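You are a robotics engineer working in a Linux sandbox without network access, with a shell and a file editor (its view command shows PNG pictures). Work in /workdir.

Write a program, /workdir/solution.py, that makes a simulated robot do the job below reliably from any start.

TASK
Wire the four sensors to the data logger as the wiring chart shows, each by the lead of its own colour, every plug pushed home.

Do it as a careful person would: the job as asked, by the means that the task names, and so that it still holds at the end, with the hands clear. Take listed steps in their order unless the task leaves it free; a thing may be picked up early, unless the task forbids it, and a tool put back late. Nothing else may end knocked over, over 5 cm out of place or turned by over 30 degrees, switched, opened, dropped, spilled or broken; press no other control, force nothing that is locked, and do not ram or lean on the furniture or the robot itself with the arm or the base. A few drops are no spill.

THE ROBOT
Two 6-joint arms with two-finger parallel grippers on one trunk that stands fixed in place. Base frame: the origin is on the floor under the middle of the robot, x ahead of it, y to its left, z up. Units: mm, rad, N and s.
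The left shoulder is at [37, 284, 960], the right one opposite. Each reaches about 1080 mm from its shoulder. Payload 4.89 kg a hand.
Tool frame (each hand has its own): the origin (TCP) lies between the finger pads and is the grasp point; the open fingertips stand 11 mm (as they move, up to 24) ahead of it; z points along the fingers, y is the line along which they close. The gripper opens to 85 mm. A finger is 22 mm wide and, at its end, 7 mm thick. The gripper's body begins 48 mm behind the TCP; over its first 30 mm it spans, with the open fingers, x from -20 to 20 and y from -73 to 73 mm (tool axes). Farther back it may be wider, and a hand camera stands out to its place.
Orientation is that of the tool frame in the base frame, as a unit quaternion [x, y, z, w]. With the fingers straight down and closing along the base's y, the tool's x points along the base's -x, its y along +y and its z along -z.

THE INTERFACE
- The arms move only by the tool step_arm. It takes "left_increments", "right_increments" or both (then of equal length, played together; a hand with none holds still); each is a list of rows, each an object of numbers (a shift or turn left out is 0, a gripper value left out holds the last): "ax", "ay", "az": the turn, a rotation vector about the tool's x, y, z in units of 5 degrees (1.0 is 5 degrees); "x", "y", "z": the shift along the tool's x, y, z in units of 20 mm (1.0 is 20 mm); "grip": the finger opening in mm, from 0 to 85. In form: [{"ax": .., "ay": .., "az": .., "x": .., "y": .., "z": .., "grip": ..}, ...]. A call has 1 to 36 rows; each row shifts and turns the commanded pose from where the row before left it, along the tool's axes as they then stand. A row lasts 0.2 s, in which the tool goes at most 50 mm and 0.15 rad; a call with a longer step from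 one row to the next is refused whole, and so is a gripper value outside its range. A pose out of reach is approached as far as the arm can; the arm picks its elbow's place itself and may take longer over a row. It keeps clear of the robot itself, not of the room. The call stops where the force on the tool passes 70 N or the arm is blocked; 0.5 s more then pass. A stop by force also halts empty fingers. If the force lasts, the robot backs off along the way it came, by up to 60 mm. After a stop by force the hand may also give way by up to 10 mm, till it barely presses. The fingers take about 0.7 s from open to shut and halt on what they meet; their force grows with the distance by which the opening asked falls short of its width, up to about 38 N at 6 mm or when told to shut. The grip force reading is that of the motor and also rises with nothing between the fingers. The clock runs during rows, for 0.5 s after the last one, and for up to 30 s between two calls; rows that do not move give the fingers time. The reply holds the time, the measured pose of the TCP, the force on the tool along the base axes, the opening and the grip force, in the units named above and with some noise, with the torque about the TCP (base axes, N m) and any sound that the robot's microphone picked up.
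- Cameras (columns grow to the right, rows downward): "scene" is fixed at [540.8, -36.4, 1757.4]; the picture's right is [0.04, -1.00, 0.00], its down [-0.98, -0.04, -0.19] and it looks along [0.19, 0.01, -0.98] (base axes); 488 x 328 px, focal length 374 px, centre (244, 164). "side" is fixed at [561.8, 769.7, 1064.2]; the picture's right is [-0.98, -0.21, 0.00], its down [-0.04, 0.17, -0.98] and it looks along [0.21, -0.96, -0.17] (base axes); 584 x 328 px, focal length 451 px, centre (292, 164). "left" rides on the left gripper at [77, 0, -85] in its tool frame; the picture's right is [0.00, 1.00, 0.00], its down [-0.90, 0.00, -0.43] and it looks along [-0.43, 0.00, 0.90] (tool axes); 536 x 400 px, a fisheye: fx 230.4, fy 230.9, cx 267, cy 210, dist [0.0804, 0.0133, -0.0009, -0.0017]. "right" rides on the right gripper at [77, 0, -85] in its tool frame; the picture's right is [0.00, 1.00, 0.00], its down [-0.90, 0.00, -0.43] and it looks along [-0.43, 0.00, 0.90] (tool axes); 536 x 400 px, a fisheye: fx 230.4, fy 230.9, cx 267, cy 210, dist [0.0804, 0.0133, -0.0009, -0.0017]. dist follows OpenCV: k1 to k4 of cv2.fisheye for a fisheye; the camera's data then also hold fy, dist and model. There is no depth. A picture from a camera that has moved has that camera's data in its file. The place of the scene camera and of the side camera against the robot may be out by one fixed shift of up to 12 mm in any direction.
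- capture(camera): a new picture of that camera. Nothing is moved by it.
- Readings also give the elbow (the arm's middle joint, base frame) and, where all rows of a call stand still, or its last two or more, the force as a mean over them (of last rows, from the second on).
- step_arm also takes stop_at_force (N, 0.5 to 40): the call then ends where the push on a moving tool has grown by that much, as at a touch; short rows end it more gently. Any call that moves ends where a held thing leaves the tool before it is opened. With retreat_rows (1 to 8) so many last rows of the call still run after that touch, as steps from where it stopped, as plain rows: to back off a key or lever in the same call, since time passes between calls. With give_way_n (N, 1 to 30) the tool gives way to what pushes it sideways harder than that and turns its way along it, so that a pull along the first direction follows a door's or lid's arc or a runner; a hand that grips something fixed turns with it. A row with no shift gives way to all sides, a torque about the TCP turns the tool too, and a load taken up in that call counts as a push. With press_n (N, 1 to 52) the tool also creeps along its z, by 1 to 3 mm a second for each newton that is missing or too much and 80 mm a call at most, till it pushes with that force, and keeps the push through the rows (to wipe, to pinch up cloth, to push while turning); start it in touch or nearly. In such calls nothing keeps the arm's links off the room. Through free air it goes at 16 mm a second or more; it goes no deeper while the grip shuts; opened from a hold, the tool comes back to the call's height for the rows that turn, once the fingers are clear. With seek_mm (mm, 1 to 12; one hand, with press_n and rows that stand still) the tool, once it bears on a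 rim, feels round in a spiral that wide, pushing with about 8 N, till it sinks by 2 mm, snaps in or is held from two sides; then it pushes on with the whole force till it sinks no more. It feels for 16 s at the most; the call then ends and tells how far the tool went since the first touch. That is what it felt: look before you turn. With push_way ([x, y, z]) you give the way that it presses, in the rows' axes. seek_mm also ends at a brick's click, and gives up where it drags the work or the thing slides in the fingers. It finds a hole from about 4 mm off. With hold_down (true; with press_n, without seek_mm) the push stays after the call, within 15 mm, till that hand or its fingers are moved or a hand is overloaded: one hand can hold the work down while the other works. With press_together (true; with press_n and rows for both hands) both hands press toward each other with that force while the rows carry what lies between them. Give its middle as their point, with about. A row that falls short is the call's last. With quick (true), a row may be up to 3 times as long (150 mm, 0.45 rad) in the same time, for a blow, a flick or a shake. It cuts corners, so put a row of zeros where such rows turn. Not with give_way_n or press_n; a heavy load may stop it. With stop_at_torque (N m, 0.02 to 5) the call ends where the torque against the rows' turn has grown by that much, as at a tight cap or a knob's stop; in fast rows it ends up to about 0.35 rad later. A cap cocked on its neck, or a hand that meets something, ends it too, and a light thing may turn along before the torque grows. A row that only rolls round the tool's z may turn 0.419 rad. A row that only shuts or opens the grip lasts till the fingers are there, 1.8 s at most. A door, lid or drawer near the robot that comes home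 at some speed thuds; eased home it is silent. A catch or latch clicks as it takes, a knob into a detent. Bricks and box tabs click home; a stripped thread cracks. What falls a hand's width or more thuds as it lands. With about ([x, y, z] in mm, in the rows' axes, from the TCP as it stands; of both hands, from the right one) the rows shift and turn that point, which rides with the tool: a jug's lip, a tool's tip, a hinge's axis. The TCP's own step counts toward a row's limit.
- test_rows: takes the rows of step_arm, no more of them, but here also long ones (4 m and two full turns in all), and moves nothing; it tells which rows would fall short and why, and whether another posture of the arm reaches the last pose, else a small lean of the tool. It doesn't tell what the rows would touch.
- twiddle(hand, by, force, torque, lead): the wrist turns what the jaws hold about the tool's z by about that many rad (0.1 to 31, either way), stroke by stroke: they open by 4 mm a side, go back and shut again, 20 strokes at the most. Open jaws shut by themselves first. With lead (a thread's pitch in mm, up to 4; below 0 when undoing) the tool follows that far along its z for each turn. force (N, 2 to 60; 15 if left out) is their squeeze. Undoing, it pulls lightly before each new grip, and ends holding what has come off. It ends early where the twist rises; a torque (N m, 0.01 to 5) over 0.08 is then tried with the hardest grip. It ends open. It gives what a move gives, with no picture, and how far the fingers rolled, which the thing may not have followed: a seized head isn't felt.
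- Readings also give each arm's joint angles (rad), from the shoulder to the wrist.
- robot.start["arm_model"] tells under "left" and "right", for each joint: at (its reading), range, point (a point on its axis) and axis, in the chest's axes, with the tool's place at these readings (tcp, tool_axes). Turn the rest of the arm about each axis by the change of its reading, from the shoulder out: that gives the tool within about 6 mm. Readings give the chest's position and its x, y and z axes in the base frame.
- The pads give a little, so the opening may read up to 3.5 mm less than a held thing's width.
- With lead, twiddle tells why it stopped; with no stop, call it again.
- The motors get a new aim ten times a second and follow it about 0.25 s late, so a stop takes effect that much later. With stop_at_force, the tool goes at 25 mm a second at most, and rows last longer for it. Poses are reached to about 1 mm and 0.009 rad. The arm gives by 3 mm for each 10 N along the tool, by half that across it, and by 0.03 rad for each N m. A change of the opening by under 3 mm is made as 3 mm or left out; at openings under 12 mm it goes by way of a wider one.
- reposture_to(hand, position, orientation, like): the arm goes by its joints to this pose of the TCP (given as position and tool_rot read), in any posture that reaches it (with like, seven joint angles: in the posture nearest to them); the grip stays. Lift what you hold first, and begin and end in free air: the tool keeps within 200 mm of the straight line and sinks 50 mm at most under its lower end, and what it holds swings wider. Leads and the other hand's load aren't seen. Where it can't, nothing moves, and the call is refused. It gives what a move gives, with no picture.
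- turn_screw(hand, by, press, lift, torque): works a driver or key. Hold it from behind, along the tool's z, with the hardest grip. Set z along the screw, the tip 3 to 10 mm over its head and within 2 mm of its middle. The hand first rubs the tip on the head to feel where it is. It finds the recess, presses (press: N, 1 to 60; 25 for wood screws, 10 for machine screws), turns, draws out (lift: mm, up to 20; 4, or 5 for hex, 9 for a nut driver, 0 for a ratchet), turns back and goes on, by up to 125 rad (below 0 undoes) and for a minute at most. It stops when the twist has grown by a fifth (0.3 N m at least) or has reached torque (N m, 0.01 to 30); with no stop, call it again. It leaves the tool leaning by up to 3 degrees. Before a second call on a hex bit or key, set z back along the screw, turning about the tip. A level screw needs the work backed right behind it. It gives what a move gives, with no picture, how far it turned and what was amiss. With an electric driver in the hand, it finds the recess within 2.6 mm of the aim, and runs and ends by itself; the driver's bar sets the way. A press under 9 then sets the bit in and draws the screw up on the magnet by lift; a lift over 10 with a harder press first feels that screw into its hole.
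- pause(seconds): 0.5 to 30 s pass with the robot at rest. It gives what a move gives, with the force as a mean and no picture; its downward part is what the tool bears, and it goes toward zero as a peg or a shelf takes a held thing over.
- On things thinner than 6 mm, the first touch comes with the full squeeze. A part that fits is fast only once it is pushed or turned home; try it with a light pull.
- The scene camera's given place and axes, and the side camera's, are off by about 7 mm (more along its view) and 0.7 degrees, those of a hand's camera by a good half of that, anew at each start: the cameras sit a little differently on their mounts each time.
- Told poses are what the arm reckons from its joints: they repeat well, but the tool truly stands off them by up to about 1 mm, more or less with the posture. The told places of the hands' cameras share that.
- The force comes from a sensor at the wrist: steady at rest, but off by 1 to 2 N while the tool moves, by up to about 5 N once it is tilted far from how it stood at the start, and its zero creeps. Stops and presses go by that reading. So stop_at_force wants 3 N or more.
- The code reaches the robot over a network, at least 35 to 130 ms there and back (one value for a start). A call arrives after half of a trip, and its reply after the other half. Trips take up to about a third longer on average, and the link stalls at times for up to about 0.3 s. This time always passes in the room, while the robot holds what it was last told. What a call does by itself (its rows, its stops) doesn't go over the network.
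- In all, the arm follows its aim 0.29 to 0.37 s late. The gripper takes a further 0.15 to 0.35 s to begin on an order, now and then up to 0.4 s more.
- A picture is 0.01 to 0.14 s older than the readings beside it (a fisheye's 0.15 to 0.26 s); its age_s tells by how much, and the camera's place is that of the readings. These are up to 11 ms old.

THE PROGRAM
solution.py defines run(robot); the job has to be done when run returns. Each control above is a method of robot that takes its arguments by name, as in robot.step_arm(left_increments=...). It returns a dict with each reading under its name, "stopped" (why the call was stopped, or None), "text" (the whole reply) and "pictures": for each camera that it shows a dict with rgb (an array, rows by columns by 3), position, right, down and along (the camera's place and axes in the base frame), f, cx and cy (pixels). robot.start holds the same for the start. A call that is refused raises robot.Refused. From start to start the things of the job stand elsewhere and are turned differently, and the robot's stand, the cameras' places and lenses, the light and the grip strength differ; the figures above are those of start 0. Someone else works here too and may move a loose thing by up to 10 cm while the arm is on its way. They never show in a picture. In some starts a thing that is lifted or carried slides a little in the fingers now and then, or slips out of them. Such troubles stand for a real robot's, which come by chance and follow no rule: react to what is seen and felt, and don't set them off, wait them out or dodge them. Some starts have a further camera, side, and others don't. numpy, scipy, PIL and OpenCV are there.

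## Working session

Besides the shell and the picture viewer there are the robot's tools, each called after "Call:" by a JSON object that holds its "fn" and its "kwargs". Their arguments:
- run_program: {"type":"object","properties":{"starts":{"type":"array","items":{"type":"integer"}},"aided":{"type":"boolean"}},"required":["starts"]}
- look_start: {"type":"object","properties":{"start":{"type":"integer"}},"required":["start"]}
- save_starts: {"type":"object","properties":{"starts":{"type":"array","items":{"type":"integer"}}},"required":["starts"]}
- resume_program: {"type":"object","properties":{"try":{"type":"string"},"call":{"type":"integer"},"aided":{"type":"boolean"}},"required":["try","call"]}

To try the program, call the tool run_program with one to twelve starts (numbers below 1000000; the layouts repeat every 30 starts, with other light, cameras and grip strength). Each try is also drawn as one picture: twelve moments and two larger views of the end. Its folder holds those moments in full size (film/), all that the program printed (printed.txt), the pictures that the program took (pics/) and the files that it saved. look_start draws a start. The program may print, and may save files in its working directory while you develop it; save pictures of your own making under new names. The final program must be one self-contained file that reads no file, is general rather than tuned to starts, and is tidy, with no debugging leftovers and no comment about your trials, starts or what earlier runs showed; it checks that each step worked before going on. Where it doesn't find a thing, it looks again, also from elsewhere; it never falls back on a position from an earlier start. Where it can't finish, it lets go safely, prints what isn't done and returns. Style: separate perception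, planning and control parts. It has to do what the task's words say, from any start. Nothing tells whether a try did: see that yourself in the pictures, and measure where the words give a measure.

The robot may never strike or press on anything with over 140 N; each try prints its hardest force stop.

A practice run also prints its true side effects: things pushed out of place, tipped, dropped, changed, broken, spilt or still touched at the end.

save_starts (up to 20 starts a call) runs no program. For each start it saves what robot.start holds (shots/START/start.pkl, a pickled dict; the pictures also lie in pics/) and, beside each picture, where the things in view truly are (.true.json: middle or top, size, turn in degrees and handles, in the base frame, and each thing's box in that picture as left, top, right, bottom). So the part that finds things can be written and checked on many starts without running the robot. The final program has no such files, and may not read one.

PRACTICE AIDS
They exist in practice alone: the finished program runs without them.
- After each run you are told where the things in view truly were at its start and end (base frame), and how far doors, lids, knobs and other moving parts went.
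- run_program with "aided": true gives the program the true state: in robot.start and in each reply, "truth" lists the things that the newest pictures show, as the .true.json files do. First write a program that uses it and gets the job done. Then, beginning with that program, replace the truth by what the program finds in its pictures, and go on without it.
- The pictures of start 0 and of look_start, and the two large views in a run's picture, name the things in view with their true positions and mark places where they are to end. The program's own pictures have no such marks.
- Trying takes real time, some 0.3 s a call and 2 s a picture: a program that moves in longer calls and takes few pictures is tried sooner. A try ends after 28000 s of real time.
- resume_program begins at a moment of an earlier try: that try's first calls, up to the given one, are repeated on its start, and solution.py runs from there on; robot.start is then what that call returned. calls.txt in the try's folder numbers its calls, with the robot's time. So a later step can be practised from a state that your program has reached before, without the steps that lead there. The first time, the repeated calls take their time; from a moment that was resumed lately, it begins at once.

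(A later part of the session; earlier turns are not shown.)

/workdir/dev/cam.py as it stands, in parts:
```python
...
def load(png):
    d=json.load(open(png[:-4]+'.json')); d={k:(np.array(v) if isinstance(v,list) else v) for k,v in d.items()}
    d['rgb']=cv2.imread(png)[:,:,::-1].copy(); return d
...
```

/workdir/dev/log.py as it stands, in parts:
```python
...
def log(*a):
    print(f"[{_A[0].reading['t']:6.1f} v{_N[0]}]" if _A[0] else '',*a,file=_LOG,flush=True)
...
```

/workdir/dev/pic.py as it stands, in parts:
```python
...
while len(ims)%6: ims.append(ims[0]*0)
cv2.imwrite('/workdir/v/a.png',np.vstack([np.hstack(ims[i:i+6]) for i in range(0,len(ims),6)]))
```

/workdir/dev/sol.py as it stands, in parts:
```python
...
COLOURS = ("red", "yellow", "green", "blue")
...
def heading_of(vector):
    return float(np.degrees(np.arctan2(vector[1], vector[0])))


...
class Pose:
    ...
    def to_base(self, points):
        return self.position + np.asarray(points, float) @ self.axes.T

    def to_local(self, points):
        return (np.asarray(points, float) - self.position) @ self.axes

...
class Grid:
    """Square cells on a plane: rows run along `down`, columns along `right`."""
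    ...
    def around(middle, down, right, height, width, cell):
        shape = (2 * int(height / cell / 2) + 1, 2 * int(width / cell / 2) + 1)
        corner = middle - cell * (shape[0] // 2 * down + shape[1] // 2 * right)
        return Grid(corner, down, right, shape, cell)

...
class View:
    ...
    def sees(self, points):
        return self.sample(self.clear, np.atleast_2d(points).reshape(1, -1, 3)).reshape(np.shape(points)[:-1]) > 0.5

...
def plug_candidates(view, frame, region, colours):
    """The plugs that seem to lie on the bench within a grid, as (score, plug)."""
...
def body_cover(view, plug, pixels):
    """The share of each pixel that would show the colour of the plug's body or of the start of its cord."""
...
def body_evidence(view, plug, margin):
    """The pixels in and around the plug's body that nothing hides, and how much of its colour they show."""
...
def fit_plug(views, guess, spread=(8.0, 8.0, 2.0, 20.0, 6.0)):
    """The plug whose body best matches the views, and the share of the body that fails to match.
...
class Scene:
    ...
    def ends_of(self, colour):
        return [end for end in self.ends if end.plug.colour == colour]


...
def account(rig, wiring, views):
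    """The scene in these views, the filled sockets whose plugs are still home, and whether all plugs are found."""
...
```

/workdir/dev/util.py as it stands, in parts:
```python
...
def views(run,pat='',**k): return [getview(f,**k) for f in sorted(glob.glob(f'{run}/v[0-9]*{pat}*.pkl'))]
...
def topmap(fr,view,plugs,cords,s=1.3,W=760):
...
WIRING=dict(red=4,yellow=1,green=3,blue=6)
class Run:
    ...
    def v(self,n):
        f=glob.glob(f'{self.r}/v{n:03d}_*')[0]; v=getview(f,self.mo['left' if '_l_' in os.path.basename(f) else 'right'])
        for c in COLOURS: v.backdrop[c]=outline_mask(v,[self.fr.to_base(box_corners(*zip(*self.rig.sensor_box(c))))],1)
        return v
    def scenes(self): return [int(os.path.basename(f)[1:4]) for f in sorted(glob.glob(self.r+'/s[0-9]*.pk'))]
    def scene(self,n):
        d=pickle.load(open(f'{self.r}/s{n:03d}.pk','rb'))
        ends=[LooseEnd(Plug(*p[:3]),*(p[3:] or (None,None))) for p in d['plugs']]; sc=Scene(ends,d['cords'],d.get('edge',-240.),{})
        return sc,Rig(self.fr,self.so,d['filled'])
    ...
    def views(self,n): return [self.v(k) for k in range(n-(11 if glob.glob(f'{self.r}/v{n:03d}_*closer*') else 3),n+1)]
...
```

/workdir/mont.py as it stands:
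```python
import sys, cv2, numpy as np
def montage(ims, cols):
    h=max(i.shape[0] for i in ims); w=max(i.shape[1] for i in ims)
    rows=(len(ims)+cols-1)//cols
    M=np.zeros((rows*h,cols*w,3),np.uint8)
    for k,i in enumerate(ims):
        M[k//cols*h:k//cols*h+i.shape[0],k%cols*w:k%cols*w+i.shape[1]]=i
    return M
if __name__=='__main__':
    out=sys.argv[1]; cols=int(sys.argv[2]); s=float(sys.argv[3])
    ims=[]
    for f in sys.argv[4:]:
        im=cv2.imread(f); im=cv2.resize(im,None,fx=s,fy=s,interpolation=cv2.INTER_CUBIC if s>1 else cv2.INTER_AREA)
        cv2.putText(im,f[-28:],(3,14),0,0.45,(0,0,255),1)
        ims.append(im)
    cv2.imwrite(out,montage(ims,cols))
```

Call:
{"fn": "run_program", "kwargs": {"starts": [172,173,174,175,176,177,178,179,182], "aided": true}}

```text
start 172: the program ran to its end; ended at 815 s after 316 calls; force stops 0; side effects: none; picture: runs/014_start172/film.png
truly, at the start (base frame, mm): red lead middle [631.0, -218.0, 743.0]; red plug middle [649.0, -102.0, 746.0], turned -20.0 degrees; red plug middle [689.0, -116.0, 746.0], turned -20.0 degrees; yellow lead middle [815.0, 185.0, 743.0]; yellow plug middle [781.0, 73.0, 747.0], turned -8.0 degrees; yellow plug middle [823.0, 66.0, 747.0], turned 172.0 degrees; blue lead middle [670.0, 102.0, 743.0]; blue plug middle [644.0, -13.0, 747.0], turned -1.0 degrees; blue plug middle [686.0, -15.0, 747.0], turned 176.0 degrees; green lead middle [770.0, -292.0, 743.0]; green plug middle [761.0, -174.0, 747.0], turned 9.0 degrees; green plug middle [802.0, -179.0, 747.0], turned 173.0 degrees; sieve lid middle [710.0, 395.0, 754.0], turned -90.0 degrees; black sieve middle [825.0, 395.0, 756.0], turned -110.0 degrees; teal sieve middle [705.0, 510.0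, 756.0], turned -98.0 degrees
truly, at the end (base frame, mm): red lead middle [756.0, 52.0, 780.0]; red plug middle [834.0, -92.0, 784.0], turned -87.0 degrees; red plug middle [835.0, 193.0, 785.0], turned 91.0 degrees; yellow lead middle [723.0, 53.0, 761.0]; yellow plug middle [835.0, 10.0, 785.0], turned -92.0 degrees; yellow plug middle [835.0, 98.0, 785.0], turned 92.0 degrees; blue lead middle [723.0, -204.0, 761.0]; blue plug middle [835.0, -249.0, 785.0], turned -92.0 degrees; blue plug middle [835.0, -160.0, 785.0], turned 90.0 degrees; green lead middle [754.0, -199.0, 761.0]; green plug middle [835.0, -58.0, 785.0], turned -84.0 degrees; green plug middle [835.0, -343.0, 785.0], turned 89.0 degrees; sieve lid middle [710.0, 395.0, 754.0], turned -90.0 degrees; teal sieve middle [705.0, 510.0, 756.0], turned -98.0 degrees; black sieve middle [825.0, 395.0, 756.0], turned -110.0 degrees; bleed cap middle [690.0, -635.0, 752.0], turned -90.0 degrees
All four sensors are wired.

start 173: the program ran to its end; ended at 933 s after 356 calls; force stops 0; side effects: none; picture: runs/014_start173/film.png
truly, at the start (base frame, mm): red lead middle [618.0, -255.0, 740.0]; red plug middle [653.0, -143.0, 746.0], turned -29.0 degrees; red plug middle [690.0, -163.0, 746.0], turned -30.0 degrees; yellow lead middle [705.0, 217.0, 743.0]; yellow plug middle [754.0, 110.0, 747.0], turned 35.0 degrees; yellow plug middle [789.0, 133.0, 747.0], turned -154.0 degrees; blue lead middle [653.0, 72.0, 743.0]; blue plug middle [696.0, -37.0, 747.0], turned 36.0 degrees; blue plug middle [732.0, -15.0, 747.0], turned -149.0 degrees; green lead middle [772.0, -279.0, 743.0]; green plug middle [770.0, -161.0, 747.0], turned 6.0 degrees; green plug middle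 [812.0, -168.0, 747.0], turned 170.0 degrees; cell head middle [800.0, -500.0, 765.0], turned -90.0 degrees; bleed cap middle [690.0, -585.0, 752.0], turned -90.0 degrees
truly, at the end (base frame, mm): red lead middle [782.0, 104.0, 776.0]; red plug middle [835.0, 242.0, 785.0], turned -86.0 degrees; red plug middle [835.0, -42.0, 785.0], turned -90.0 degrees; yellow lead middle [724.0, 103.0, 760.0]; yellow plug middle [835.0, 60.0, 785.0], turned 115.0 degrees; yellow plug middle [835.0, 149.0, 785.0], turned 92.0 degrees; blue lead middle [723.0, -155.0, 760.0]; blue plug middle [834.0, -199.0, 784.0], turned -97.0 degrees; blue plug middle [835.0, -110.0, 785.0], turned 92.0 degrees; green lead middle [754.0, -148.0, 763.0]; green plug middle [835.0, -8.0, 785.0], turned -156.0 degrees; green plug middle [835.0, -293.0, 785.0], turned 90.0 degrees; sieve lid middle [710.0, 445.0, 754.0], turned -90.0 degrees; teal sieve middle [705.0, 560.0, 756.0], turned -98.0 degrees; bleed cap middle [690.0, -585.0, 752.0], turned -90.0 degrees; cell head middle [800.0, -500.0, 765.0], turned -90.0 degrees
All four sensors are wired.

start 174: the program ran to its end; ended at 786 s after 305 calls; force stops 0; side effects: none; picture: runs/014_start174/film.png
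truly, at the start (base frame, mm): red lead middle [732.0, -115.0, 745.0]; red plug middle [665.0, -16.0, 746.0], turned -151.0 degrees; red plug middle [701.0, -3.0, 746.0], turned -156.0 degrees; yellow lead middle [736.0, 216.0, 743.0]; yellow plug middle [759.0, 101.0, 747.0], turned 22.0 degrees; yellow plug middle [798.0, 116.0, 747.0], turned -167.0 degrees; blue lead middle [632.0, 228.0, 743.0]; blue plug middle [642.0, 110.0, 746.0], turned -164.0 degrees; blue plug middle [682.0, 122.0, 746.0], turned -164.0 degrees; green lead middle [799.0, -155.0, 744.0]; green plug middle [782.0, -46.0, 747.0], turned -168.0 degrees; green plug middle [822.0, -34.0, 747.0], turned 177.0 degrees
truly, at the end (base frame, mm): red lead middle [750.0, 151.0, 769.0]; red plug middle [835.0, 293.0, 785.0], turned -89.0 degrees; red plug middle [835.0, 8.0, 785.0], turned 92.0 degrees; yellow lead middle [724.0, 154.0, 759.0]; yellow plug middle [835.0, 110.0, 785.0], turned 100.0 degrees; yellow plug middle [835.0, 199.0, 785.0], turned 92.0 degrees; blue lead middle [723.0, -97.0, 762.0]; blue plug middle [835.0, -149.0, 784.0], turned -94.0 degrees; blue plug middle [835.0, -60.0, 785.0], turned -90.0 degrees; green lead middle [753.0, -99.0, 762.0]; green plug middle [835.0, 42.0, 785.0], turned -87.0 degrees; green plug middle [835.0, -243.0, 785.0], turned 89.0 degrees; sieve lid middle [710.0, 495.0, 754.0], turned -90.0 degrees; bleed cap middle [690.0, -535.0, 752.0], turned -90.0 degrees; sheathed clay specimen middle [710.0, -605.0, 778.0], turned -90.0 degrees; cell head middle [800.0, -450.0, 765.0], turned -90.0 degrees
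All four sensors are wired.

start 175: the program ran to its end; ended at 807 s after 296 calls; force stops 0; side effects: none; picture: runs/014_start175/film.png
truly, at the start (base frame, mm): red lead middle [626.0, -262.0, 742.0]; red plug middle [643.0, -145.0, 746.0], turned -19.0 degrees; red plug middle [683.0, -159.0, 746.0], turned -20.0 degrees; yellow lead middle [817.0, 239.0, 743.0]; yellow plug middle [765.0, 135.0, 747.0], turned -18.0 degrees; yellow plug middle [805.0, 121.0, 747.0], turned 158.0 degrees; blue lead middle [651.0, 109.0, 743.0]; blue plug middle [649.0, -8.0, 747.0], turned 10.0 degrees; blue plug middle [690.0, -2.0, 747.0], turned -172.0 degrees; green lead middle [708.0, -220.0, 743.0]; green plug middle [731.0, -105.0, 747.0], turned -2.0 degrees; green plug middle [770.0, -120.0, 747.0], turned 157.0 degrees; cell head middle [800.0, -500.0, 765.0], turned -90.0 degrees; bleed cap middle [690.0, -585.0, 752.0], turned -90.0 degrees
truly, at the end (base frame, mm): red lead middle [751.0, 98.0, 769.0]; red plug middle [835.0, 242.0, 786.0], turned -93.0 degrees; red plug middle [835.0, -42.0, 785.0], turned -91.0 degrees; yellow lead middle [724.0, 103.0, 760.0]; yellow plug middle [835.0, 60.0, 785.0], turned -91.0 degrees; yellow plug middle [835.0, 149.0, 785.0], turned 91.0 degrees; blue lead middle [725.0, -146.0, 761.0]; blue plug middle [835.0, -199.0, 785.0], turned 143.0 degrees; blue plug middle [835.0, -110.0, 785.0], turned 98.0 degrees; green lead middle [754.0, -149.0, 762.0]; green plug middle [835.0, -8.0, 785.0], turned -89.0 degrees; green plug middle [835.0, -293.0, 785.0], turned 90.0 degrees; sieve lid middle [710.0, 445.0, 754.0], turned -90.0 degrees; teal sieve middle [705.0, 560.0, 756.0], turned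 -98.0 degrees; bleed cap middle [690.0, -585.0, 752.0], turned -90.0 degrees; cell head middle [800.0, -500.0, 765.0], turned -90.0 degrees
All four sensors are wired.

start 176: the program ran to its end; ended at 768 s after 292 calls; force stops 0; side effects: none; picture: runs/014_start176/film.png
truly, at the start (base frame, mm): red lead middle [703.0, -316.0, 743.0]; red plug middle [670.0, -203.0, 747.0], turned 12.0 degrees; red plug middle [712.0, -199.0, 747.0], turned -175.0 degrees; yellow lead middle [763.0, 11.0, 743.0]; yellow plug middle [746.0, -105.0, 747.0], turned 2.0 degrees; yellow plug middle [788.0, -104.0, 747.0], turned 173.0 degrees; blue lead middle [659.0, 9.0, 743.0]; blue plug middle [641.0, -107.0, 747.0], turned 3.0 degrees; blue plug middle [683.0, -106.0, 747.0], turned -180.0 degrees; green lead middle [819.0, -349.0, 743.0]; green plug middle [777.0, -243.0, 747.0], turned -164.0 degrees; green plug middle [817.0, -229.0, 747.0], turned -161.0 degrees; cell head middle [800.0, -600.0, 765.0], turned -90.0 degrees; bleed cap middle [690.0, -685.0, 752.0], turned -90.0 degrees; sheathed clay specimen middle [710.0, -755.0, 778.0], turned -90.0 degrees
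truly, at the end (base frame, mm): red lead middle [751.0, 0.0, 766.0]; red plug middle [835.0, 142.0, 785.0], turned 38.0 degrees; red plug middle [835.0, -142.0, 785.0], turned 89.0 degrees; yellow lead middle [724.0, 1.0, 759.0]; yellow plug middle [835.0, -40.0, 785.0], turned 91.0 degrees; yellow plug middle [835.0, 49.0, 785.0], turned 91.0 degrees; blue lead middle [723.0, -256.0, 761.0]; blue plug middle [834.0, -299.0, 785.0], turned 92.0 degrees; blue plug middle [835.0, -210.0, 785.0], turned 91.0 degrees; green lead middle [753.0, -246.0, 764.0]; green plug middle [835.0, -108.0, 785.0], turned 90.0 degrees; green plug middle [835.0, -393.0, 785.0], turned 90.0 degrees; sieve lid middle [710.0, 345.0, 754.0], turned -90.0 degrees; teal sieve middle [705.0, 460.0, 756.0], turned -98.0 degrees; black sieve middle [825.0, 345.0, 756.0], turned -110.0 degrees; yellow sieve middle [818.0, 465.0, 756.0], turned -92.0 degrees
All four sensors are wired.

start 177: the program ran to its end; ended at 949 s after 357 calls; force stops 0; side effects: none; picture: runs/014_start177/film.png
truly, at the start (base frame, mm): red lead middle [693.0, -256.0, 743.0]; red plug middle [706.0, -139.0, 747.0], turned -14.0 degrees; red plug middle [746.0, -151.0, 747.0], turned 163.0 degrees; yellow lead middle [836.0, 201.0, 743.0]; yellow plug middle [842.0, 83.0, 747.0], turned 14.0 degrees; yellow plug middle [883.0, 93.0, 747.0], turned -175.0 degrees; blue lead middle [788.0, 55.0, 743.0]; blue plug middle [817.0, -59.0, 747.0], turned 26.0 degrees; blue plug middle [855.0, -41.0, 747.0], turned -157.0 degrees; green lead middle [796.0, -299.0, 743.0]; green plug middle [809.0, -182.0, 747.0], turned -2.0 degrees; green plug middle [849.0, -194.0, 747.0], turned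 163.0 degrees
truly, at the end (base frame, mm): red lead middle [806.0, 53.0, 782.0]; red plug middle [885.0, -92.0, 785.0], turned -80.0 degrees; red plug middle [885.0, 192.0, 785.0], turned 91.0 degrees; yellow lead middle [773.0, 51.0, 761.0]; yellow plug middle [885.0, 10.0, 785.0], turned 90.0 degrees; yellow plug middle [885.0, 99.0, 784.0], turned 95.0 degrees; blue lead middle [773.0, -203.0, 762.0]; blue plug middle [884.0, -249.0, 784.0], turned -95.0 degrees; blue plug middle [885.0, -160.0, 785.0], turned -91.0 degrees; green lead middle [804.0, -199.0, 761.0]; green plug middle [885.0, -59.0, 785.0], turned -52.0 degrees; green plug middle [885.0, -343.0, 785.0], turned 89.0 degrees; sieve lid middle [760.0, 395.0, 754.0], turned -90.0 degrees; teal sieve middle [755.0, 510.0, 756.0], turned -98.0 degrees; bleed cap middle [740.0, -635.0, 752.0], turned -90.0 degrees; black sieve middle [875.0, 395.0, 756.0], turned -110.0 degrees
All four sensors are wired.

start 178: the program ran to its end; ended at 800 s after 302 calls; force stops 0; side effects: none; picture: runs/014_start178/film.png
truly, at the start (base frame, mm): red lead middle [646.0, -239.0, 743.0]; red plug middle [657.0, -122.0, 747.0], turned -13.0 degrees; red plug middle [697.0, -133.0, 747.0], turned 164.0 degrees; yellow lead middle [811.0, 203.0, 743.0]; yellow plug middle [764.0, 95.0, 747.0], turned -13.0 degrees; yellow plug middle [805.0, 85.0, 747.0], turned 158.0 degrees; blue lead middle [737.0, 125.0, 743.0]; blue plug middle [699.0, 13.0, 747.0], turned -7.0 degrees; blue plug middle [741.0, 7.0, 747.0], turned 170.0 degrees; green lead middle [730.0, -235.0, 743.0]; green plug middle [762.0, -122.0, 747.0], turned -12.0 degrees; green plug middle [800.0, -141.0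, 747.0], turned 153.0 degrees; cell head middle [800.0, -500.0, 765.0], turned -90.0 degrees; bleed cap middle [690.0, -585.0, 752.0], turned -90.0 degrees; sheathed clay specimen middle [710.0, -655.0, 778.0], turned -90.0 degrees; sieve lid middle [710.0, 445.0, 754.0], turned -90.0 degrees
truly, at the end (base frame, mm): red lead middle [754.0, 101.0, 770.0]; red plug middle [834.0, -42.0, 785.0], turned -89.0 degrees; red plug middle [835.0, 242.0, 784.0], turned -85.0 degrees; yellow lead middle [724.0, 102.0, 760.0]; yellow plug middle [835.0, 60.0, 785.0], turned -92.0 degrees; yellow plug middle [835.0, 149.0, 785.0], turned 91.0 degrees; blue lead middle [732.0, -150.0, 759.0]; blue plug middle [835.0, -110.0, 785.0], turned -92.0 degrees; blue plug middle [835.0, -199.0, 785.0], turned 92.0 degrees; green lead middle [753.0, -149.0, 762.0]; green plug middle [835.0, -9.0, 785.0], turned 61.0 degrees; green plug middle [835.0, -293.0, 785.0], turned 89.0 degrees; sieve lid middle [710.0, 445.0, 754.0], turned -90.0 degrees; teal sieve middle [705.0, 560.0, 756.0], turned -98.0 degrees; bleed cap middle [690.0, -585.0, 752.0], turned -90.0 degrees; cell head middle [800.0, -500.0, 765.0], turned -90.0 degrees
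All four sensors are wired.

start 179: the program ran to its end; ended at 945 s after 366 calls; force stops 0; side effects: none; picture: runs/014_start179/film.png
truly, at the start (base frame, mm): red lead middle [683.0, -161.0, 743.0]; red plug middle [640.0, -51.0, 747.0], turned 17.0 degrees; red plug middle [681.0, -43.0, 747.0], turned -169.0 degrees; yellow lead middle [743.0, 295.0, 743.0]; yellow plug middle [774.0, 182.0, 747.0], turned 27.0 degrees; yellow plug middle [811.0, 199.0, 747.0], turned -159.0 degrees; blue lead middle [682.0, 319.0, 745.0]; blue plug middle [667.0, 203.0, 747.0], turned 179.0 degrees; blue plug middle [691.0, 204.0, 747.0], turned 179.0 degrees; green lead middle [774.0, -167.0, 743.0]; green plug middle [753.0, -52.0, 747.0], turned 15.0 degrees; green plug middle [795.0, -52.0, 747.0], turned 179.0 degrees; sieve lid middle [710.0, 495.0, 754.0], turned -90.0 degrees; black sieve middle [825.0, 495.0, 756.0], turned -110.0 degrees
truly, at the end (base frame, mm): red lead middle [752.0, 147.0, 770.0]; red plug middle [835.0, 293.0, 785.0], turned -90.0 degrees; red plug middle [835.0, 8.0, 785.0], turned 89.0 degrees; yellow lead middle [724.0, 147.0, 760.0]; yellow plug middle [835.0, 110.0, 785.0], turned 97.0 degrees; yellow plug middle [835.0, 199.0, 785.0], turned 89.0 degrees; blue lead middle [732.0, -99.0, 761.0]; blue plug middle [835.0, -60.0, 785.0], turned 91.0 degrees; blue plug middle [835.0, -149.0, 785.0], turned 91.0 degrees; green lead middle [753.0, -99.0, 762.0]; green plug middle [835.0, 41.0, 785.0], turned -79.0 degrees; green plug middle [835.0, -243.0, 785.0], turned 90.0 degrees; sieve lid middle [710.0, 495.0, 754.0], turned -90.0 degrees; bleed cap middle [690.0, -535.0, 752.0], turned -90.0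 degrees; sheathed clay specimen middle [710.0, -605.0, 778.0], turned -90.0 degrees; cell head middle [800.0, -450.0, 765.0], turned -90.0 degrees
All four sensors are wired.

start 182: the program ran to its end; ended at 887 s after 331 calls; force stops 0; side effects: none; picture: runs/014_start182/film.png
truly, at the start (base frame, mm): red lead middle [774.0, -342.0, 743.0]; red plug middle [724.0, -235.0, 747.0], turned 21.0 degrees; red plug middle [765.0, -225.0, 747.0], turned -166.0 degrees; yellow lead middle [833.0, 190.0, 743.0]; yellow plug middle [837.0, 72.0, 747.0], turned 13.0 degrees; yellow plug middle [878.0, 81.0, 747.0], turned -177.0 degrees; blue lead middle [773.0, 64.0, 743.0]; blue plug middle [799.0, -51.0, 747.0], turned 25.0 degrees; blue plug middle [838.0, -34.0, 747.0], turned -158.0 degrees; green lead middle [863.0, -320.0, 743.0]; green plug middle [822.0, -209.0, 747.0], turned -172.0 degrees; green plug middle [864.0, -202.0, 747.0], turned -170.0 degrees
truly, at the end (base frame, mm): red lead middle [804.0, 50.0, 775.0]; red plug middle [885.0, -92.0, 785.0], turned 69.0 degrees; red plug middle [885.0, 193.0, 785.0], turned -87.0 degrees; yellow lead middle [774.0, 63.0, 760.0]; yellow plug middle [885.0, 10.0, 785.0], turned 89.0 degrees; yellow plug middle [885.0, 99.0, 785.0], turned 91.0 degrees; blue lead middle [773.0, -205.0, 761.0]; blue plug middle [885.0, -249.0, 785.0], turned -91.0 degrees; blue plug middle [885.0, -160.0, 785.0], turned 94.0 degrees; green lead middle [802.0, -199.0, 762.0]; green plug middle [885.0, -58.0, 785.0], turned -86.0 degrees; green plug middle [885.0, -343.0, 785.0], turned 88.0 degrees; sieve lid middle [760.0, 395.0, 754.0], turned -90.0 degrees; teal sieve middle [755.0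, 510.0, 756.0], turned -98.0 degrees; bleed cap middle [740.0, -635.0, 752.0], turned -90.0 degrees; black sieve middle [875.0, 395.0, 756.0], turned -110.0 degrees
All four sensors are wired.
```

```bash
cd /workdir; python3 dev/brief.py '014_*'; python3 dev/pushes.py sum '014_*'
```

```text
== 014_start172 9 actions 801.5 s
  v62 move r[-176 -49] h51 (L,20,-9,0,27) r[-100 30] h60  raised 2.1
== 014_start173 10 actions 918.2 s
  v50 wire g[-80 -136] h81 (R,20,0,0,27) 3 aloft g[-91 -118] closer
  v72 move b[-130 6] h-45 (L,30,9,24,31) b[-150 -30] h-90  hover mis 0.37 !! the lead is not where it was
  v77 pull b[-157 39 2] h-52 (L,10,0,0,17,0) b[-214 20 2] h-52 
== 014_start174 8 actions 772.7 s
  v34 wire b[-167 96] h-73 (R,20,0,0,27) 6 aloft b[-106 -220] probe
== 014_start175 8 actions 791.7 s
== 014_start176 8 actions 754.4 s
== 014_start177 10 actions 929.0 s
  v34 clear b[-82 16] h-66 (L,20,0,0,27) b[-125 0] h-90 
  v46 clear b[-125 1] h-85 (R,20,0,180,27) b[-150 -210] h-90 
  v51 wire g[-123 -138 9] h-62 t-10 (R,20,0,0,27) green ring None
  v79 wire r[-152 188] h48 (L,20,0,0,20) red closer
== 014_start178 8 actions 788.1 s
  v29 wire g[-116 -142 9] h-40 t-10 (R,20,0,0,27) green ring None
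== 014_start179 11 actions 932.4 s
  v62 wire b[-181 178] h-90 (L,25,0,0,20) blue aloft b[-91 -38] raised 4.4 !! the fingers came down on something
  v67 wire b[-181 178] h-90 (L,20,0,0,20) 6 aloft b[-106 -9] raised 4.7 !! the fingers came down on something
  v72 move b[-157 178] h-90 (R,20,0,180,20) b[-125 240] h-90  raised 4.5
  v77 wire b[-182 205] h-90 (R,10,6,12,25) 6 aloft b[-91 -220] closer
== 014_start182 10 actions 873.6 s
  v41 clear b[-61 41] h-66 (L,20,9,0,27) b[-125 -30] h-90 
  v67 pull b[-124 -0 2] h-39 (L,10,0,0,17,0) b[-210 -52 2] h-39  raised 1.5
014_start172 raised -0.1 prior [-0.1 -0.   0.2] est [-0.8  0.1  0.2] sd [1.1 0.2 0.7] ring [-0.2  0.1] first -7.2 adv 2.4(min 1.4) last 0.4 N max 30 Fyz [1.1 4. ] [3.2 1.4]
014_start173 raised -0.0 prior [0.7 0.1 0.5] est [1.6 0.1 0.6] sd [0.5 0.2 0.6] ring [-0.  0.] first -7.1 adv 2.3(min 1.2) last 0.9 N max 30 Fyz [0.8 4.2] [3.5 1. ]
014_start174 raised -0.1 prior [-0.4  0.1 -0.1] est [ 0.1  0.8 -0.1] sd [0.8 0.3 0.4] ring [ 0. -0.] first -6.7 adv 1.7(min 0.2) last 1.1 N max 30 Fyz [-0.9  4.6] [3.7 1.6]
014_start175 raised -0.0 prior [ 0.   0.1 -0.4] est [-0.2  0.2 -0.4] sd [0.5 0.3 0.3] ring [-0.1  0.1] first -6.1 adv 1.9(min 0.9) last 1.8 N max 30 Fyz [2.5 3.3] [3.9 1.5]
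014_start176 raised 0.2 prior [0.7 0.1 0.4] est [0.9 0.3 0.4] sd [0.8 0.2 0.3] ring [0.1 0.1] first -6.0 adv 1.7(min 0.9) last 0.3 N max 22 Fyz [0.1 3.3] [3.9 0.9]
014_start177 raised 0.2 prior [ 0.1 -0.3  0.8] est [0.4 0.  0.8] sd [0.8 0.3 0.4] ring [-0.1  0.1] first -8.0 adv 1.8(min 1.0) last -0.1 N max 30 Fyz [0.3 4.2] [3.5 1.5]
014_start178 raised 0.2 prior [-0.1  0.  -0.1] est [-0.   0.6 -0.1] sd [0.9 0.3 0.3] ring [-0.1 -0. ] first -6.8 adv 1.9(min 1.0) last 1.2 N max 30 Fyz [-1.2  5. ] [2.4 1.6]
014_start179 raised -0.6 prior [ 0.6 -0.1 -0.2] est [ 1.9  0.4 -0.2] sd [1.6 0.3 0.8] ring [-0.1  0.1] first -5.2 adv 2.0(min 1.0) last 3.3 N max 38 Fyz [-0.9  3.4] [3.3 1.6]
014_start182 raised 0.0 prior [0.3 0.1 0.6] est [0.5 1.  0.6] sd [1.  0.3 0.6] ring [0.2 0.2] first -6.6 adv 2.4(min 1.0) last 0.1 N max 30 Fyz [-2.   4.1] [2.6 1.6]
```

```bash
cd /workdir; cat > dev/jumps.py <<'E'
from util import *
import re
for name in sys.argv[1:]:
  for r in sorted(glob.glob(f'/workdir/runs/*{name}')):
    acts={int(m.group(1)):m.group(2) for m in re.finditer(r'v(\d+)\] ACTION \w+ (\w)',open(r+'/log.txt').read())}
    last={}; acted=set(); out=[]
    for f in sorted(glob.glob(r+'/v[0-9]*.pkl')):
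        n=int(os.path.basename(f)[1:4]); d=pickle.load(open(f,'rb'))
        for t in d['truth'] or []:
            if 'plug' in t['name']: continue
            k=t['name']; c=np.array(t['centre'])
            if k in last:
                m,c0=last[k]
                mine='lead' in k and any(a==k[0] and i>=m-5 and i<=n for i,a in acts.items())
                if np.linalg.norm(c-c0)>15 and not mine: out.append(f'v{m}-{n} {k} {np.round(c-c0)}')
            last[k]=(n,c)
    if out: print(r[-12:],'; '.join(out))
E
python3 dev/jumps.py '011_*' '012_*' '013_*' '014_*'
```

```text
011_start151 v21-22 red lead [72. 66. -1.]; v34-35 red lead [ 12. -25.   0.]; v47-48 yellow lead [ 16. -50.  -4.]
011_start152 v96-97 blue lead [  6. -18.   0.]
011_start154 v21-22 blue lead [ 55. -24.  -1.]
011_start155 v42-43 blue lead [ 19. -74.   4.]; v76-77 yellow lead [ 4. 17.  1.]
012_start156 v21-22 blue lead [ 28. -56.   7.]; v42-43 blue lead [ 0. 18.  0.]; v43-44 yellow lead [ 2. 16.  0.]; v44-45 blue lead [ -9. -22.   0.]
012_start161 v42-43 yellow lead [ 14. -15.  -4.]
013_start163 v35-36 yellow lead [ -52. -189.    1.]
013_start169 v68-69 blue lead [ 2. 20.  3.]
014_start174 v21-22 red lead [48. 49. -2.]; v28-29 red lead [  2. -17.   0.]; v30-31 red lead [-43.   6.   0.]; v44-45 red lead [16.  4.  0.]
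014_start182 v48-49 blue lead [  5. -21.   1.]
```

```bash
cd /workdir; cat > dev/why.py <<'E'
from util import *
import sol
ims=[]
for name in sys.argv[1:]:
  for r in sorted(glob.glob(f'/workdir/runs/*{name}')):
    R=Run(r)
    for n in R.scenes():
        if not glob.glob(f'{r}/v{n:03d}_*closer*'): continue
        sc,rig=R.scene(n); vs=R.views(n)[:4]
        s4,home,ok=account(rig,WIRING,vs)
        cnt=lambda s:[len(s.ends_of(c))+list(rig.filled.values()).count(c) for c in COLOURS]
        print(r[-12:],n,'4 views',cnt(s4),'home',len(home)==len(rig.filled),'12 views',cnt(sc))
        a=topmap(R.fr,vs[:2],s4.plugs,None,0.8,660)[0]; cv2.putText(a,f'{r[-3:]} v{n}',(3,12),0,0.45,(255,255,255),1); ims.append(a)
while len(ims)%3: ims.append(ims[0]*0)
cv2.imwrite('/workdir/v/a.png',np.vstack([np.hstack(ims[i:i+3]) for i in range(0,len(ims),3)]))
E
python3 dev/why.py '012_*' '013_*' '014_*'
```

```text
012_start150 44 4 views [1, 2, 2, 2] home True 12 views [2, 2, 2, 2]
013_start163 66 4 views [2, 1, 2, 2] home True 12 views [2, 2, 2, 2]
013_start163 88 4 views [2, 1, 2, 2] home True 12 views [2, 2, 2, 2]
013_start163 101 4 views [2, 1, 2, 2] home True 12 views [2, 2, 2, 2]
013_start167 82 4 views [3, 2, 2, 2] home True 12 views [2, 2, 2, 2]
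013_start168 28 4 views [1, 2, 2, 2] home True 12 views [2, 2, 2, 2]
014_start173 65 4 views [2, 2, 2, 0] home True 12 views [2, 2, 2, 2]
014_start177 94 4 views [3, 2, 2, 2] home True 12 views [2, 2, 2, 2]
014_start179 92 4 views [2, 2, 2, 1] home True 12 views [2, 2, 2, 2]
```

View /workdir/v/a.png

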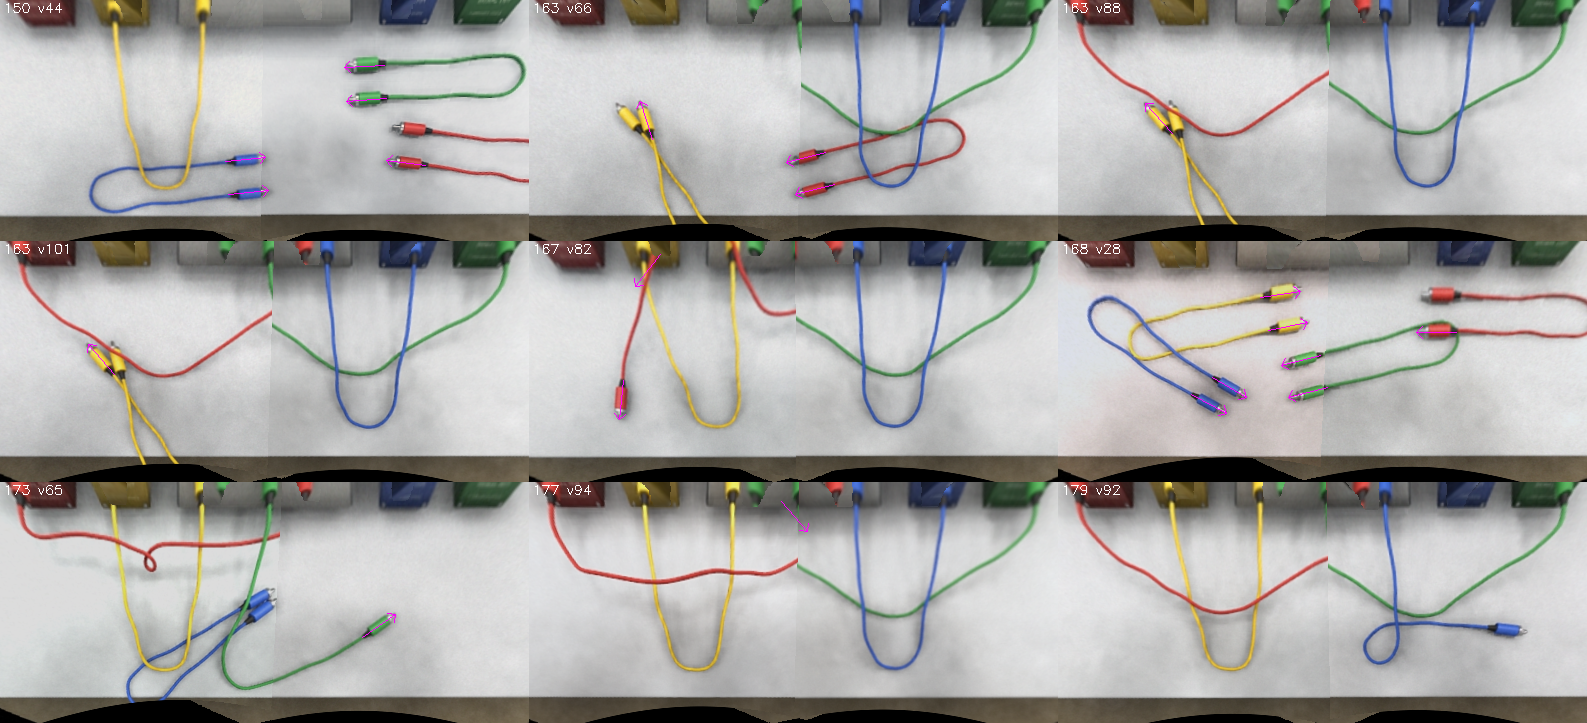

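```bash
cd /workdir; cat > dev/miss.py <<'E'
from util import *
import sol
ims=[]
for a in sys.argv[1:]:
    r,n,c=a.split(':'); n=int(n); R=Run(r); sc,rig=R.scene(n); vs=R.views(n)[:4]; fr=R.fr
    reg=Grid.around(fr.to_base([-120,0,0]),-fr.axes[:,0],-fr.axes[:,1],300,830,1.0)
    cands=[(round(s,2),i,p) for i,v in enumerate(vs) for s,p in plug_candidates(v,fr,reg,[c])]
    print(a,[fr.to_local(e.plug.middle).round() for e in sc.ends_of(c)])
    for s,i,p in sorted(cands,key=lambda x:-x[0]):
        near=sorted((v for v in vs if v.sees(p.middle)),key=lambda v:np.linalg.norm(v.camera.position-p.middle))[:3]
        q,m=fit_plug(near,p); per=[]
        for v in near:
            e=body_evidence(v,q,3.0)
            if e is None: per.append(None); continue
            cv=body_cover(v,q,e[0])>0.5; sn=e[1]>0.5
            per.append((round(np.linalg.norm(v.camera.position-q.middle)),round(float((cv&~sn).sum()/max(cv.sum(),1)),2),round(float((~cv&sn).sum()/max(cv.sum(),1)),2)))
        print('  ',s,i,fr.to_local(p.middle).round(),round(heading_of(p.axis)),'->',fr.to_local(q.middle).round(),round(heading_of(q.axis)),round(m,2),per)
E
python3 dev/miss.py 012_start150:44:red 013_start168:28:red 014_start179:92:blue 014_start173:65:blue 013_start163:88:yellow 013_start167:82:red 014_start177:94:red
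```

```text
012_start150:44:red [array([-174., -178.,    7.]), array([-132., -183.,    7.])]
   1.84 3 [-132. -181.    7.] 82 -> [-132. -182.    8.] 82 0.44 [(199, 0.0, 0.05), (242, 0.0, 0.08), (381, 0.21, 0.23)]
   1.84 3 [-173. -176.    7.] 82 -> [-174. -177.    8.] 83 0.39 [(203, 0.0, 0.04), (228, 0.0, 0.09), (369, 0.24, 0.15)]
   1.75 1 [-132. -184.    7.] 82 -> [-132. -182.    8.] 82 0.45 [(199, 0.0, 0.05), (242, 0.0, 0.08), (381, 0.21, 0.24)]
   1.75 1 [-174. -179.    7.] 82 -> [-174. -177.    8.] 83 0.39 [(203, 0.0, 0.04), (228, 0.0, 0.09), (369, 0.24, 0.15)]
013_start168:28:red [array([ -84., -143.,    7.]), array([ -39., -147.,    7.])]
   1.73 3 [ -83. -142.    7.] 90 -> [ -84. -144.    8.] 90 0.34 [(211, 0.01, 0.06), (251, 0.01, 0.12), (357, 0.09, 0.24)]
   1.65 3 [ -39. -146.    7.] 90 -> [ -40. -148.    8.] 88 0.43 [(225, 0.02, 0.08), (277, 0.02, 0.08), (377, 0.13, 0.3)]
   1.6 1 [ -84. -144.    7.] 90 -> [ -84. -144.    8.] 90 0.34 [(211, 0.01, 0.06), (251, 0.01, 0.12), (357, 0.1, 0.24)]
   1.32 1 [ -40. -147.    7.] 90 -> [ -40. -148.    8.] 88 0.42 [(225, 0.02, 0.08), (277, 0.02, 0.08), (377, 0.12, 0.3)]
   1.23 1 [ -83. -185.    7.] -82 -> [ -83. -181.    2.] -73 0.87 [(207, 0.61, 0.04), (264, 0.58, 0.06), (388, 0.53, 0.33)]
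   1.11 1 [ -40. -189.    7.] -82 -> [ -38. -189.    1.] -72 0.82 [(223, 0.63, 0.08), (291, 0.59, 0.11), (411, 0.49, 0.33)]
   1.08 0 [ -86. -147.    7.] -75 -> [ -84. -148.    8.] -88 0.42 [(209, 0.01, 0.12), (251, 0.01, 0.08), (360, 0.2, 0.22)]
014_start179:92:blue [array([-155., -229.,    7.])]
   1.82 3 [-155. -230.    7.] -98 -> [-155. -229.    7.] -97 0.45 [(202, 0.01, 0.06), (255, 0.03, 0.06), (489, 0.16, 0.29)]
   1.79 1 [-156. -231.    7.] -98 -> [-155. -229.    7.] -97 0.45 [(202, 0.01, 0.06), (255, 0.03, 0.06), (489, 0.16, 0.29)]
   1.32 3 [-32. -54.   7.] 172 -> [-32. -52.   5.] 178 0.68 [(281, 0.54, 0.14), None, None]
   0.93 1 [-21. -80.   7.] 157 -> [-20. -78.   6.] 168 0.63 [None, (300, 0.43, 0.2), None]
   0.9 0 [-119. -105.    7.] -38 -> [-124. -102.    5.] -36 0.66 [None, None, (319, 0.56, 0.12)]
   0.9 0 [-120. -105.    7.] -38 -> [-126. -101.    5.] -36 0.68 [None, None, (318, 0.55, 0.12)]
   0.86 3 [ -1. -55.   7.] 82 -> [  5. -55.   8.] 83 0.39 [(294, 0.14, 0.31), None]
014_start173:65:blue [array([-131.,    6.,    7.]), array([-118.,   10.,    7.])]
   1.48 0 [-131.    4.    7.] -53 -> [-131.    7.    9.] -46 0.45 [(240, 0.02, 0.28), (259, 0.0, 0.47), (272, 0.1, 0.14)]
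   1.32 1 [-132.    6.    7.] -53 -> [-131.    7.    9.] -46 0.47 [(240, 0.02, 0.28), (259, 0.01, 0.47), (272, 0.1, 0.14)]
   1.27 2 [-131.    2.    7.] -53 -> [-131.    7.    9.] -46 0.43 [(240, 0.02, 0.29), (259, 0.0, 0.46), (272, 0.1, 0.13)]
   1.16 0 [-115.    9.    7.] -60 -> [-119.   10.    8.] -63 0.59 [(244, 0.07, 0.28), (266, 0.03, 0.36), (270, 0.25, 0.34)]
   1.07 1 [-115.   12.    7.] -53 -> [-119.   10.    8.] -62 0.56 [(244, 0.07, 0.28), (266, 0.03, 0.35), (270, 0.24, 0.34)]
   0.97 2 [-113.   11.    7.] -53 -> [-119.   10.    8.] -61 0.55 [(244, 0.07, 0.27), (266, 0.03, 0.36), (270, 0.25, 0.33)]
   0.97 2 [-113.   11.    7.] -53 -> [-119.   10.    8.] -61 0.55 [(244, 0.07, 0.27), (266, 0.03, 0.36), (270, 0.25, 0.33)]
   0.9 3 [-117.   15.    7.] 97 -> [-122.   13.    8.] 108 0.79 [(242, 0.06, 0.38), (268, 0.25, 0.55), (267, 0.04, 0.38)]
   0.9 3 [-135.    8.    7.] -53 -> [-131.    6.    9.] -47 0.42 [(241, 0.01, 0.28), (259, 0.0, 0.44), (272, 0.09, 0.13)]
013_start163:88:yellow [array([-119.,  203.,    7.]), array([-121.,  183.,    7.])]
   1.6 2 [-120.  205.    7.] 45 -> [-119.  203.    7.] 41 0.38 [(193, 0.0, 0.24), (250, 0.02, 0.19), (398, 0.06, 0.32)]
   1.59 0 [-118.  207.    7.] 45 -> [-119.  203.    6.] 41 0.37 [(193, 0.0, 0.25), (250, 0.02, 0.18), (398, 0.05, 0.33)]
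   1.44 2 [-119.  181.    7.] 15 -> [-121.  183.   10.] 17 0.45 [(192, 0.0, 0.2), (240, 0.02, 0.19), (379, 0.02, 0.43)]
   1.38 0 [-118.  183.    7.] 15 -> [-121.  183.   10.] 17 0.45 [(192, 0.0, 0.2), (240, 0.02, 0.19), (379, 0.02, 0.43)]
   1.36 2 [-149.  176.    7.] -135 -> [-143.  179.    5.] -162 0.59 [(197, 0.38, 0.24), (235, 0.36, 0.35), (374, 0.38, 0.34)]
   1.29 0 [-148.  177.    7.] -135 -> [-142.  179.    6.] -166 0.6 [(196, 0.36, 0.26), (234, 0.35, 0.37), (374, 0.36, 0.33)]
   1.18 2 [-161.  173.    7.] -173 -> [-159.  172.    5.] -164 0.67 [(200, 0.46, 0.11), (229, 0.46, 0.21), (366, 0.42, 0.23)]
   1.17 0 [-159.  174.    7.] -173 -> [-158.  173.    5.] -163 0.65 [(199, 0.45, 0.1), (230, 0.45, 0.18), (367, 0.43, 0.22)]
   1.09 0 [-145.  176.    7.] -128 -> [-141.  180.    7.] -171 0.56 [(194, 0.34, 0.29), (234, 0.32, 0.39), (374, 0.33, 0.34)]
   1.08 1 [-161.  173.    7.] 172 -> [-159.  172.    5.] -163 0.67 [(200, 0.46, 0.11), (229, 0.46, 0.21), (366, 0.42, 0.22)]
   1.06 2 [-162.  173.    7.] -173 -> [-160.  172.    5.] -164 0.7 [(200, 0.47, 0.13), (229, 0.46, 0.22), (366, 0.42, 0.23)]
   1.01 0 [-161.  173.    7.] -173 -> [-159.  172.    5.] -164 0.67 [(200, 0.46, 0.11), (229, 0.46, 0.21), (366, 0.42, 0.23)]
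   0.87 2 [-181.  162.    7.] -158 -> [-178.  164.    7.] -155 0.6 [(203, 0.39, 0.13), (222, 0.32, 0.25), (356, 0.28, 0.31)]
013_start167:82:red [array([-169.,  215.,    7.])]
   1.8 2 [-170.  215.    7.] 172 -> [-169.  214.    7.] 174 0.15 [(192, 0.0, 0.04), (232, 0.02, 0.08), (472, 0.08, 0.06)]
   1.69 0 [-168.  215.    7.] 172 -> [-169.  214.    7.] 174 0.15 [(192, 0.0, 0.04), (232, 0.02, 0.07), (472, 0.08, 0.06)]
   1.09 2 [-24.  39.   7.] -135 -> [-23.  44.   7.] -178 0.55 [(279, 0.3, 0.25), None, None]
   1.03 0 [-18. 182.   7.] 135 -> [ -7. 181.   8.] 141 0.35 [None, (301, 0.11, 0.21), None]
   1.0 2 [-3. 35.  7.] -60 -> [-2. 43.  6.] -35 0.43 [(289, 0.32, 0.28), None, None]
   0.92 0 [-10. -48.   7.] -23 -> [-12. -47.   6.] -23 0.6 [None, None, (336, 0.42, 0.17)]
   0.89 0 [-14.  64.   7.] 30 -> [-4. 71.  8.] 9 0.52 [None, (301, 0.24, 0.25), None]
   0.88 1 [-23.   4.   7.] -158 -> [-21.   1.   6.] -164 0.73 [None, (312, 0.46, 0.27)]
   0.88 1 [-10.   3.   7.] -8 -> [-12.   5.   6.] -8 0.59 [None, None, (319, 0.47, 0.13)]
   0.85 0 [-27.  57.   7.] 180 -> [-23.  61.   6.] -173 0.76 [None, (290, 0.45, 0.31), None]
014_start177:94:red []
   0.99 1 [-20.   3.   7.] -150 -> [-20.   1.   6.] -164 0.64 [None, None, (316, 0.35, 0.28)]
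   0.86 0 [-10. -47.   7.] -22 -> [-12. -46.   6.] -24 0.64 [None, None, (337, 0.49, 0.16)]
   0.86 1 [-7.  4.  7.] -105 -> [-13.  -2.   6.] -140 0.41 [None, None, (319, 0.28, 0.18)]
```

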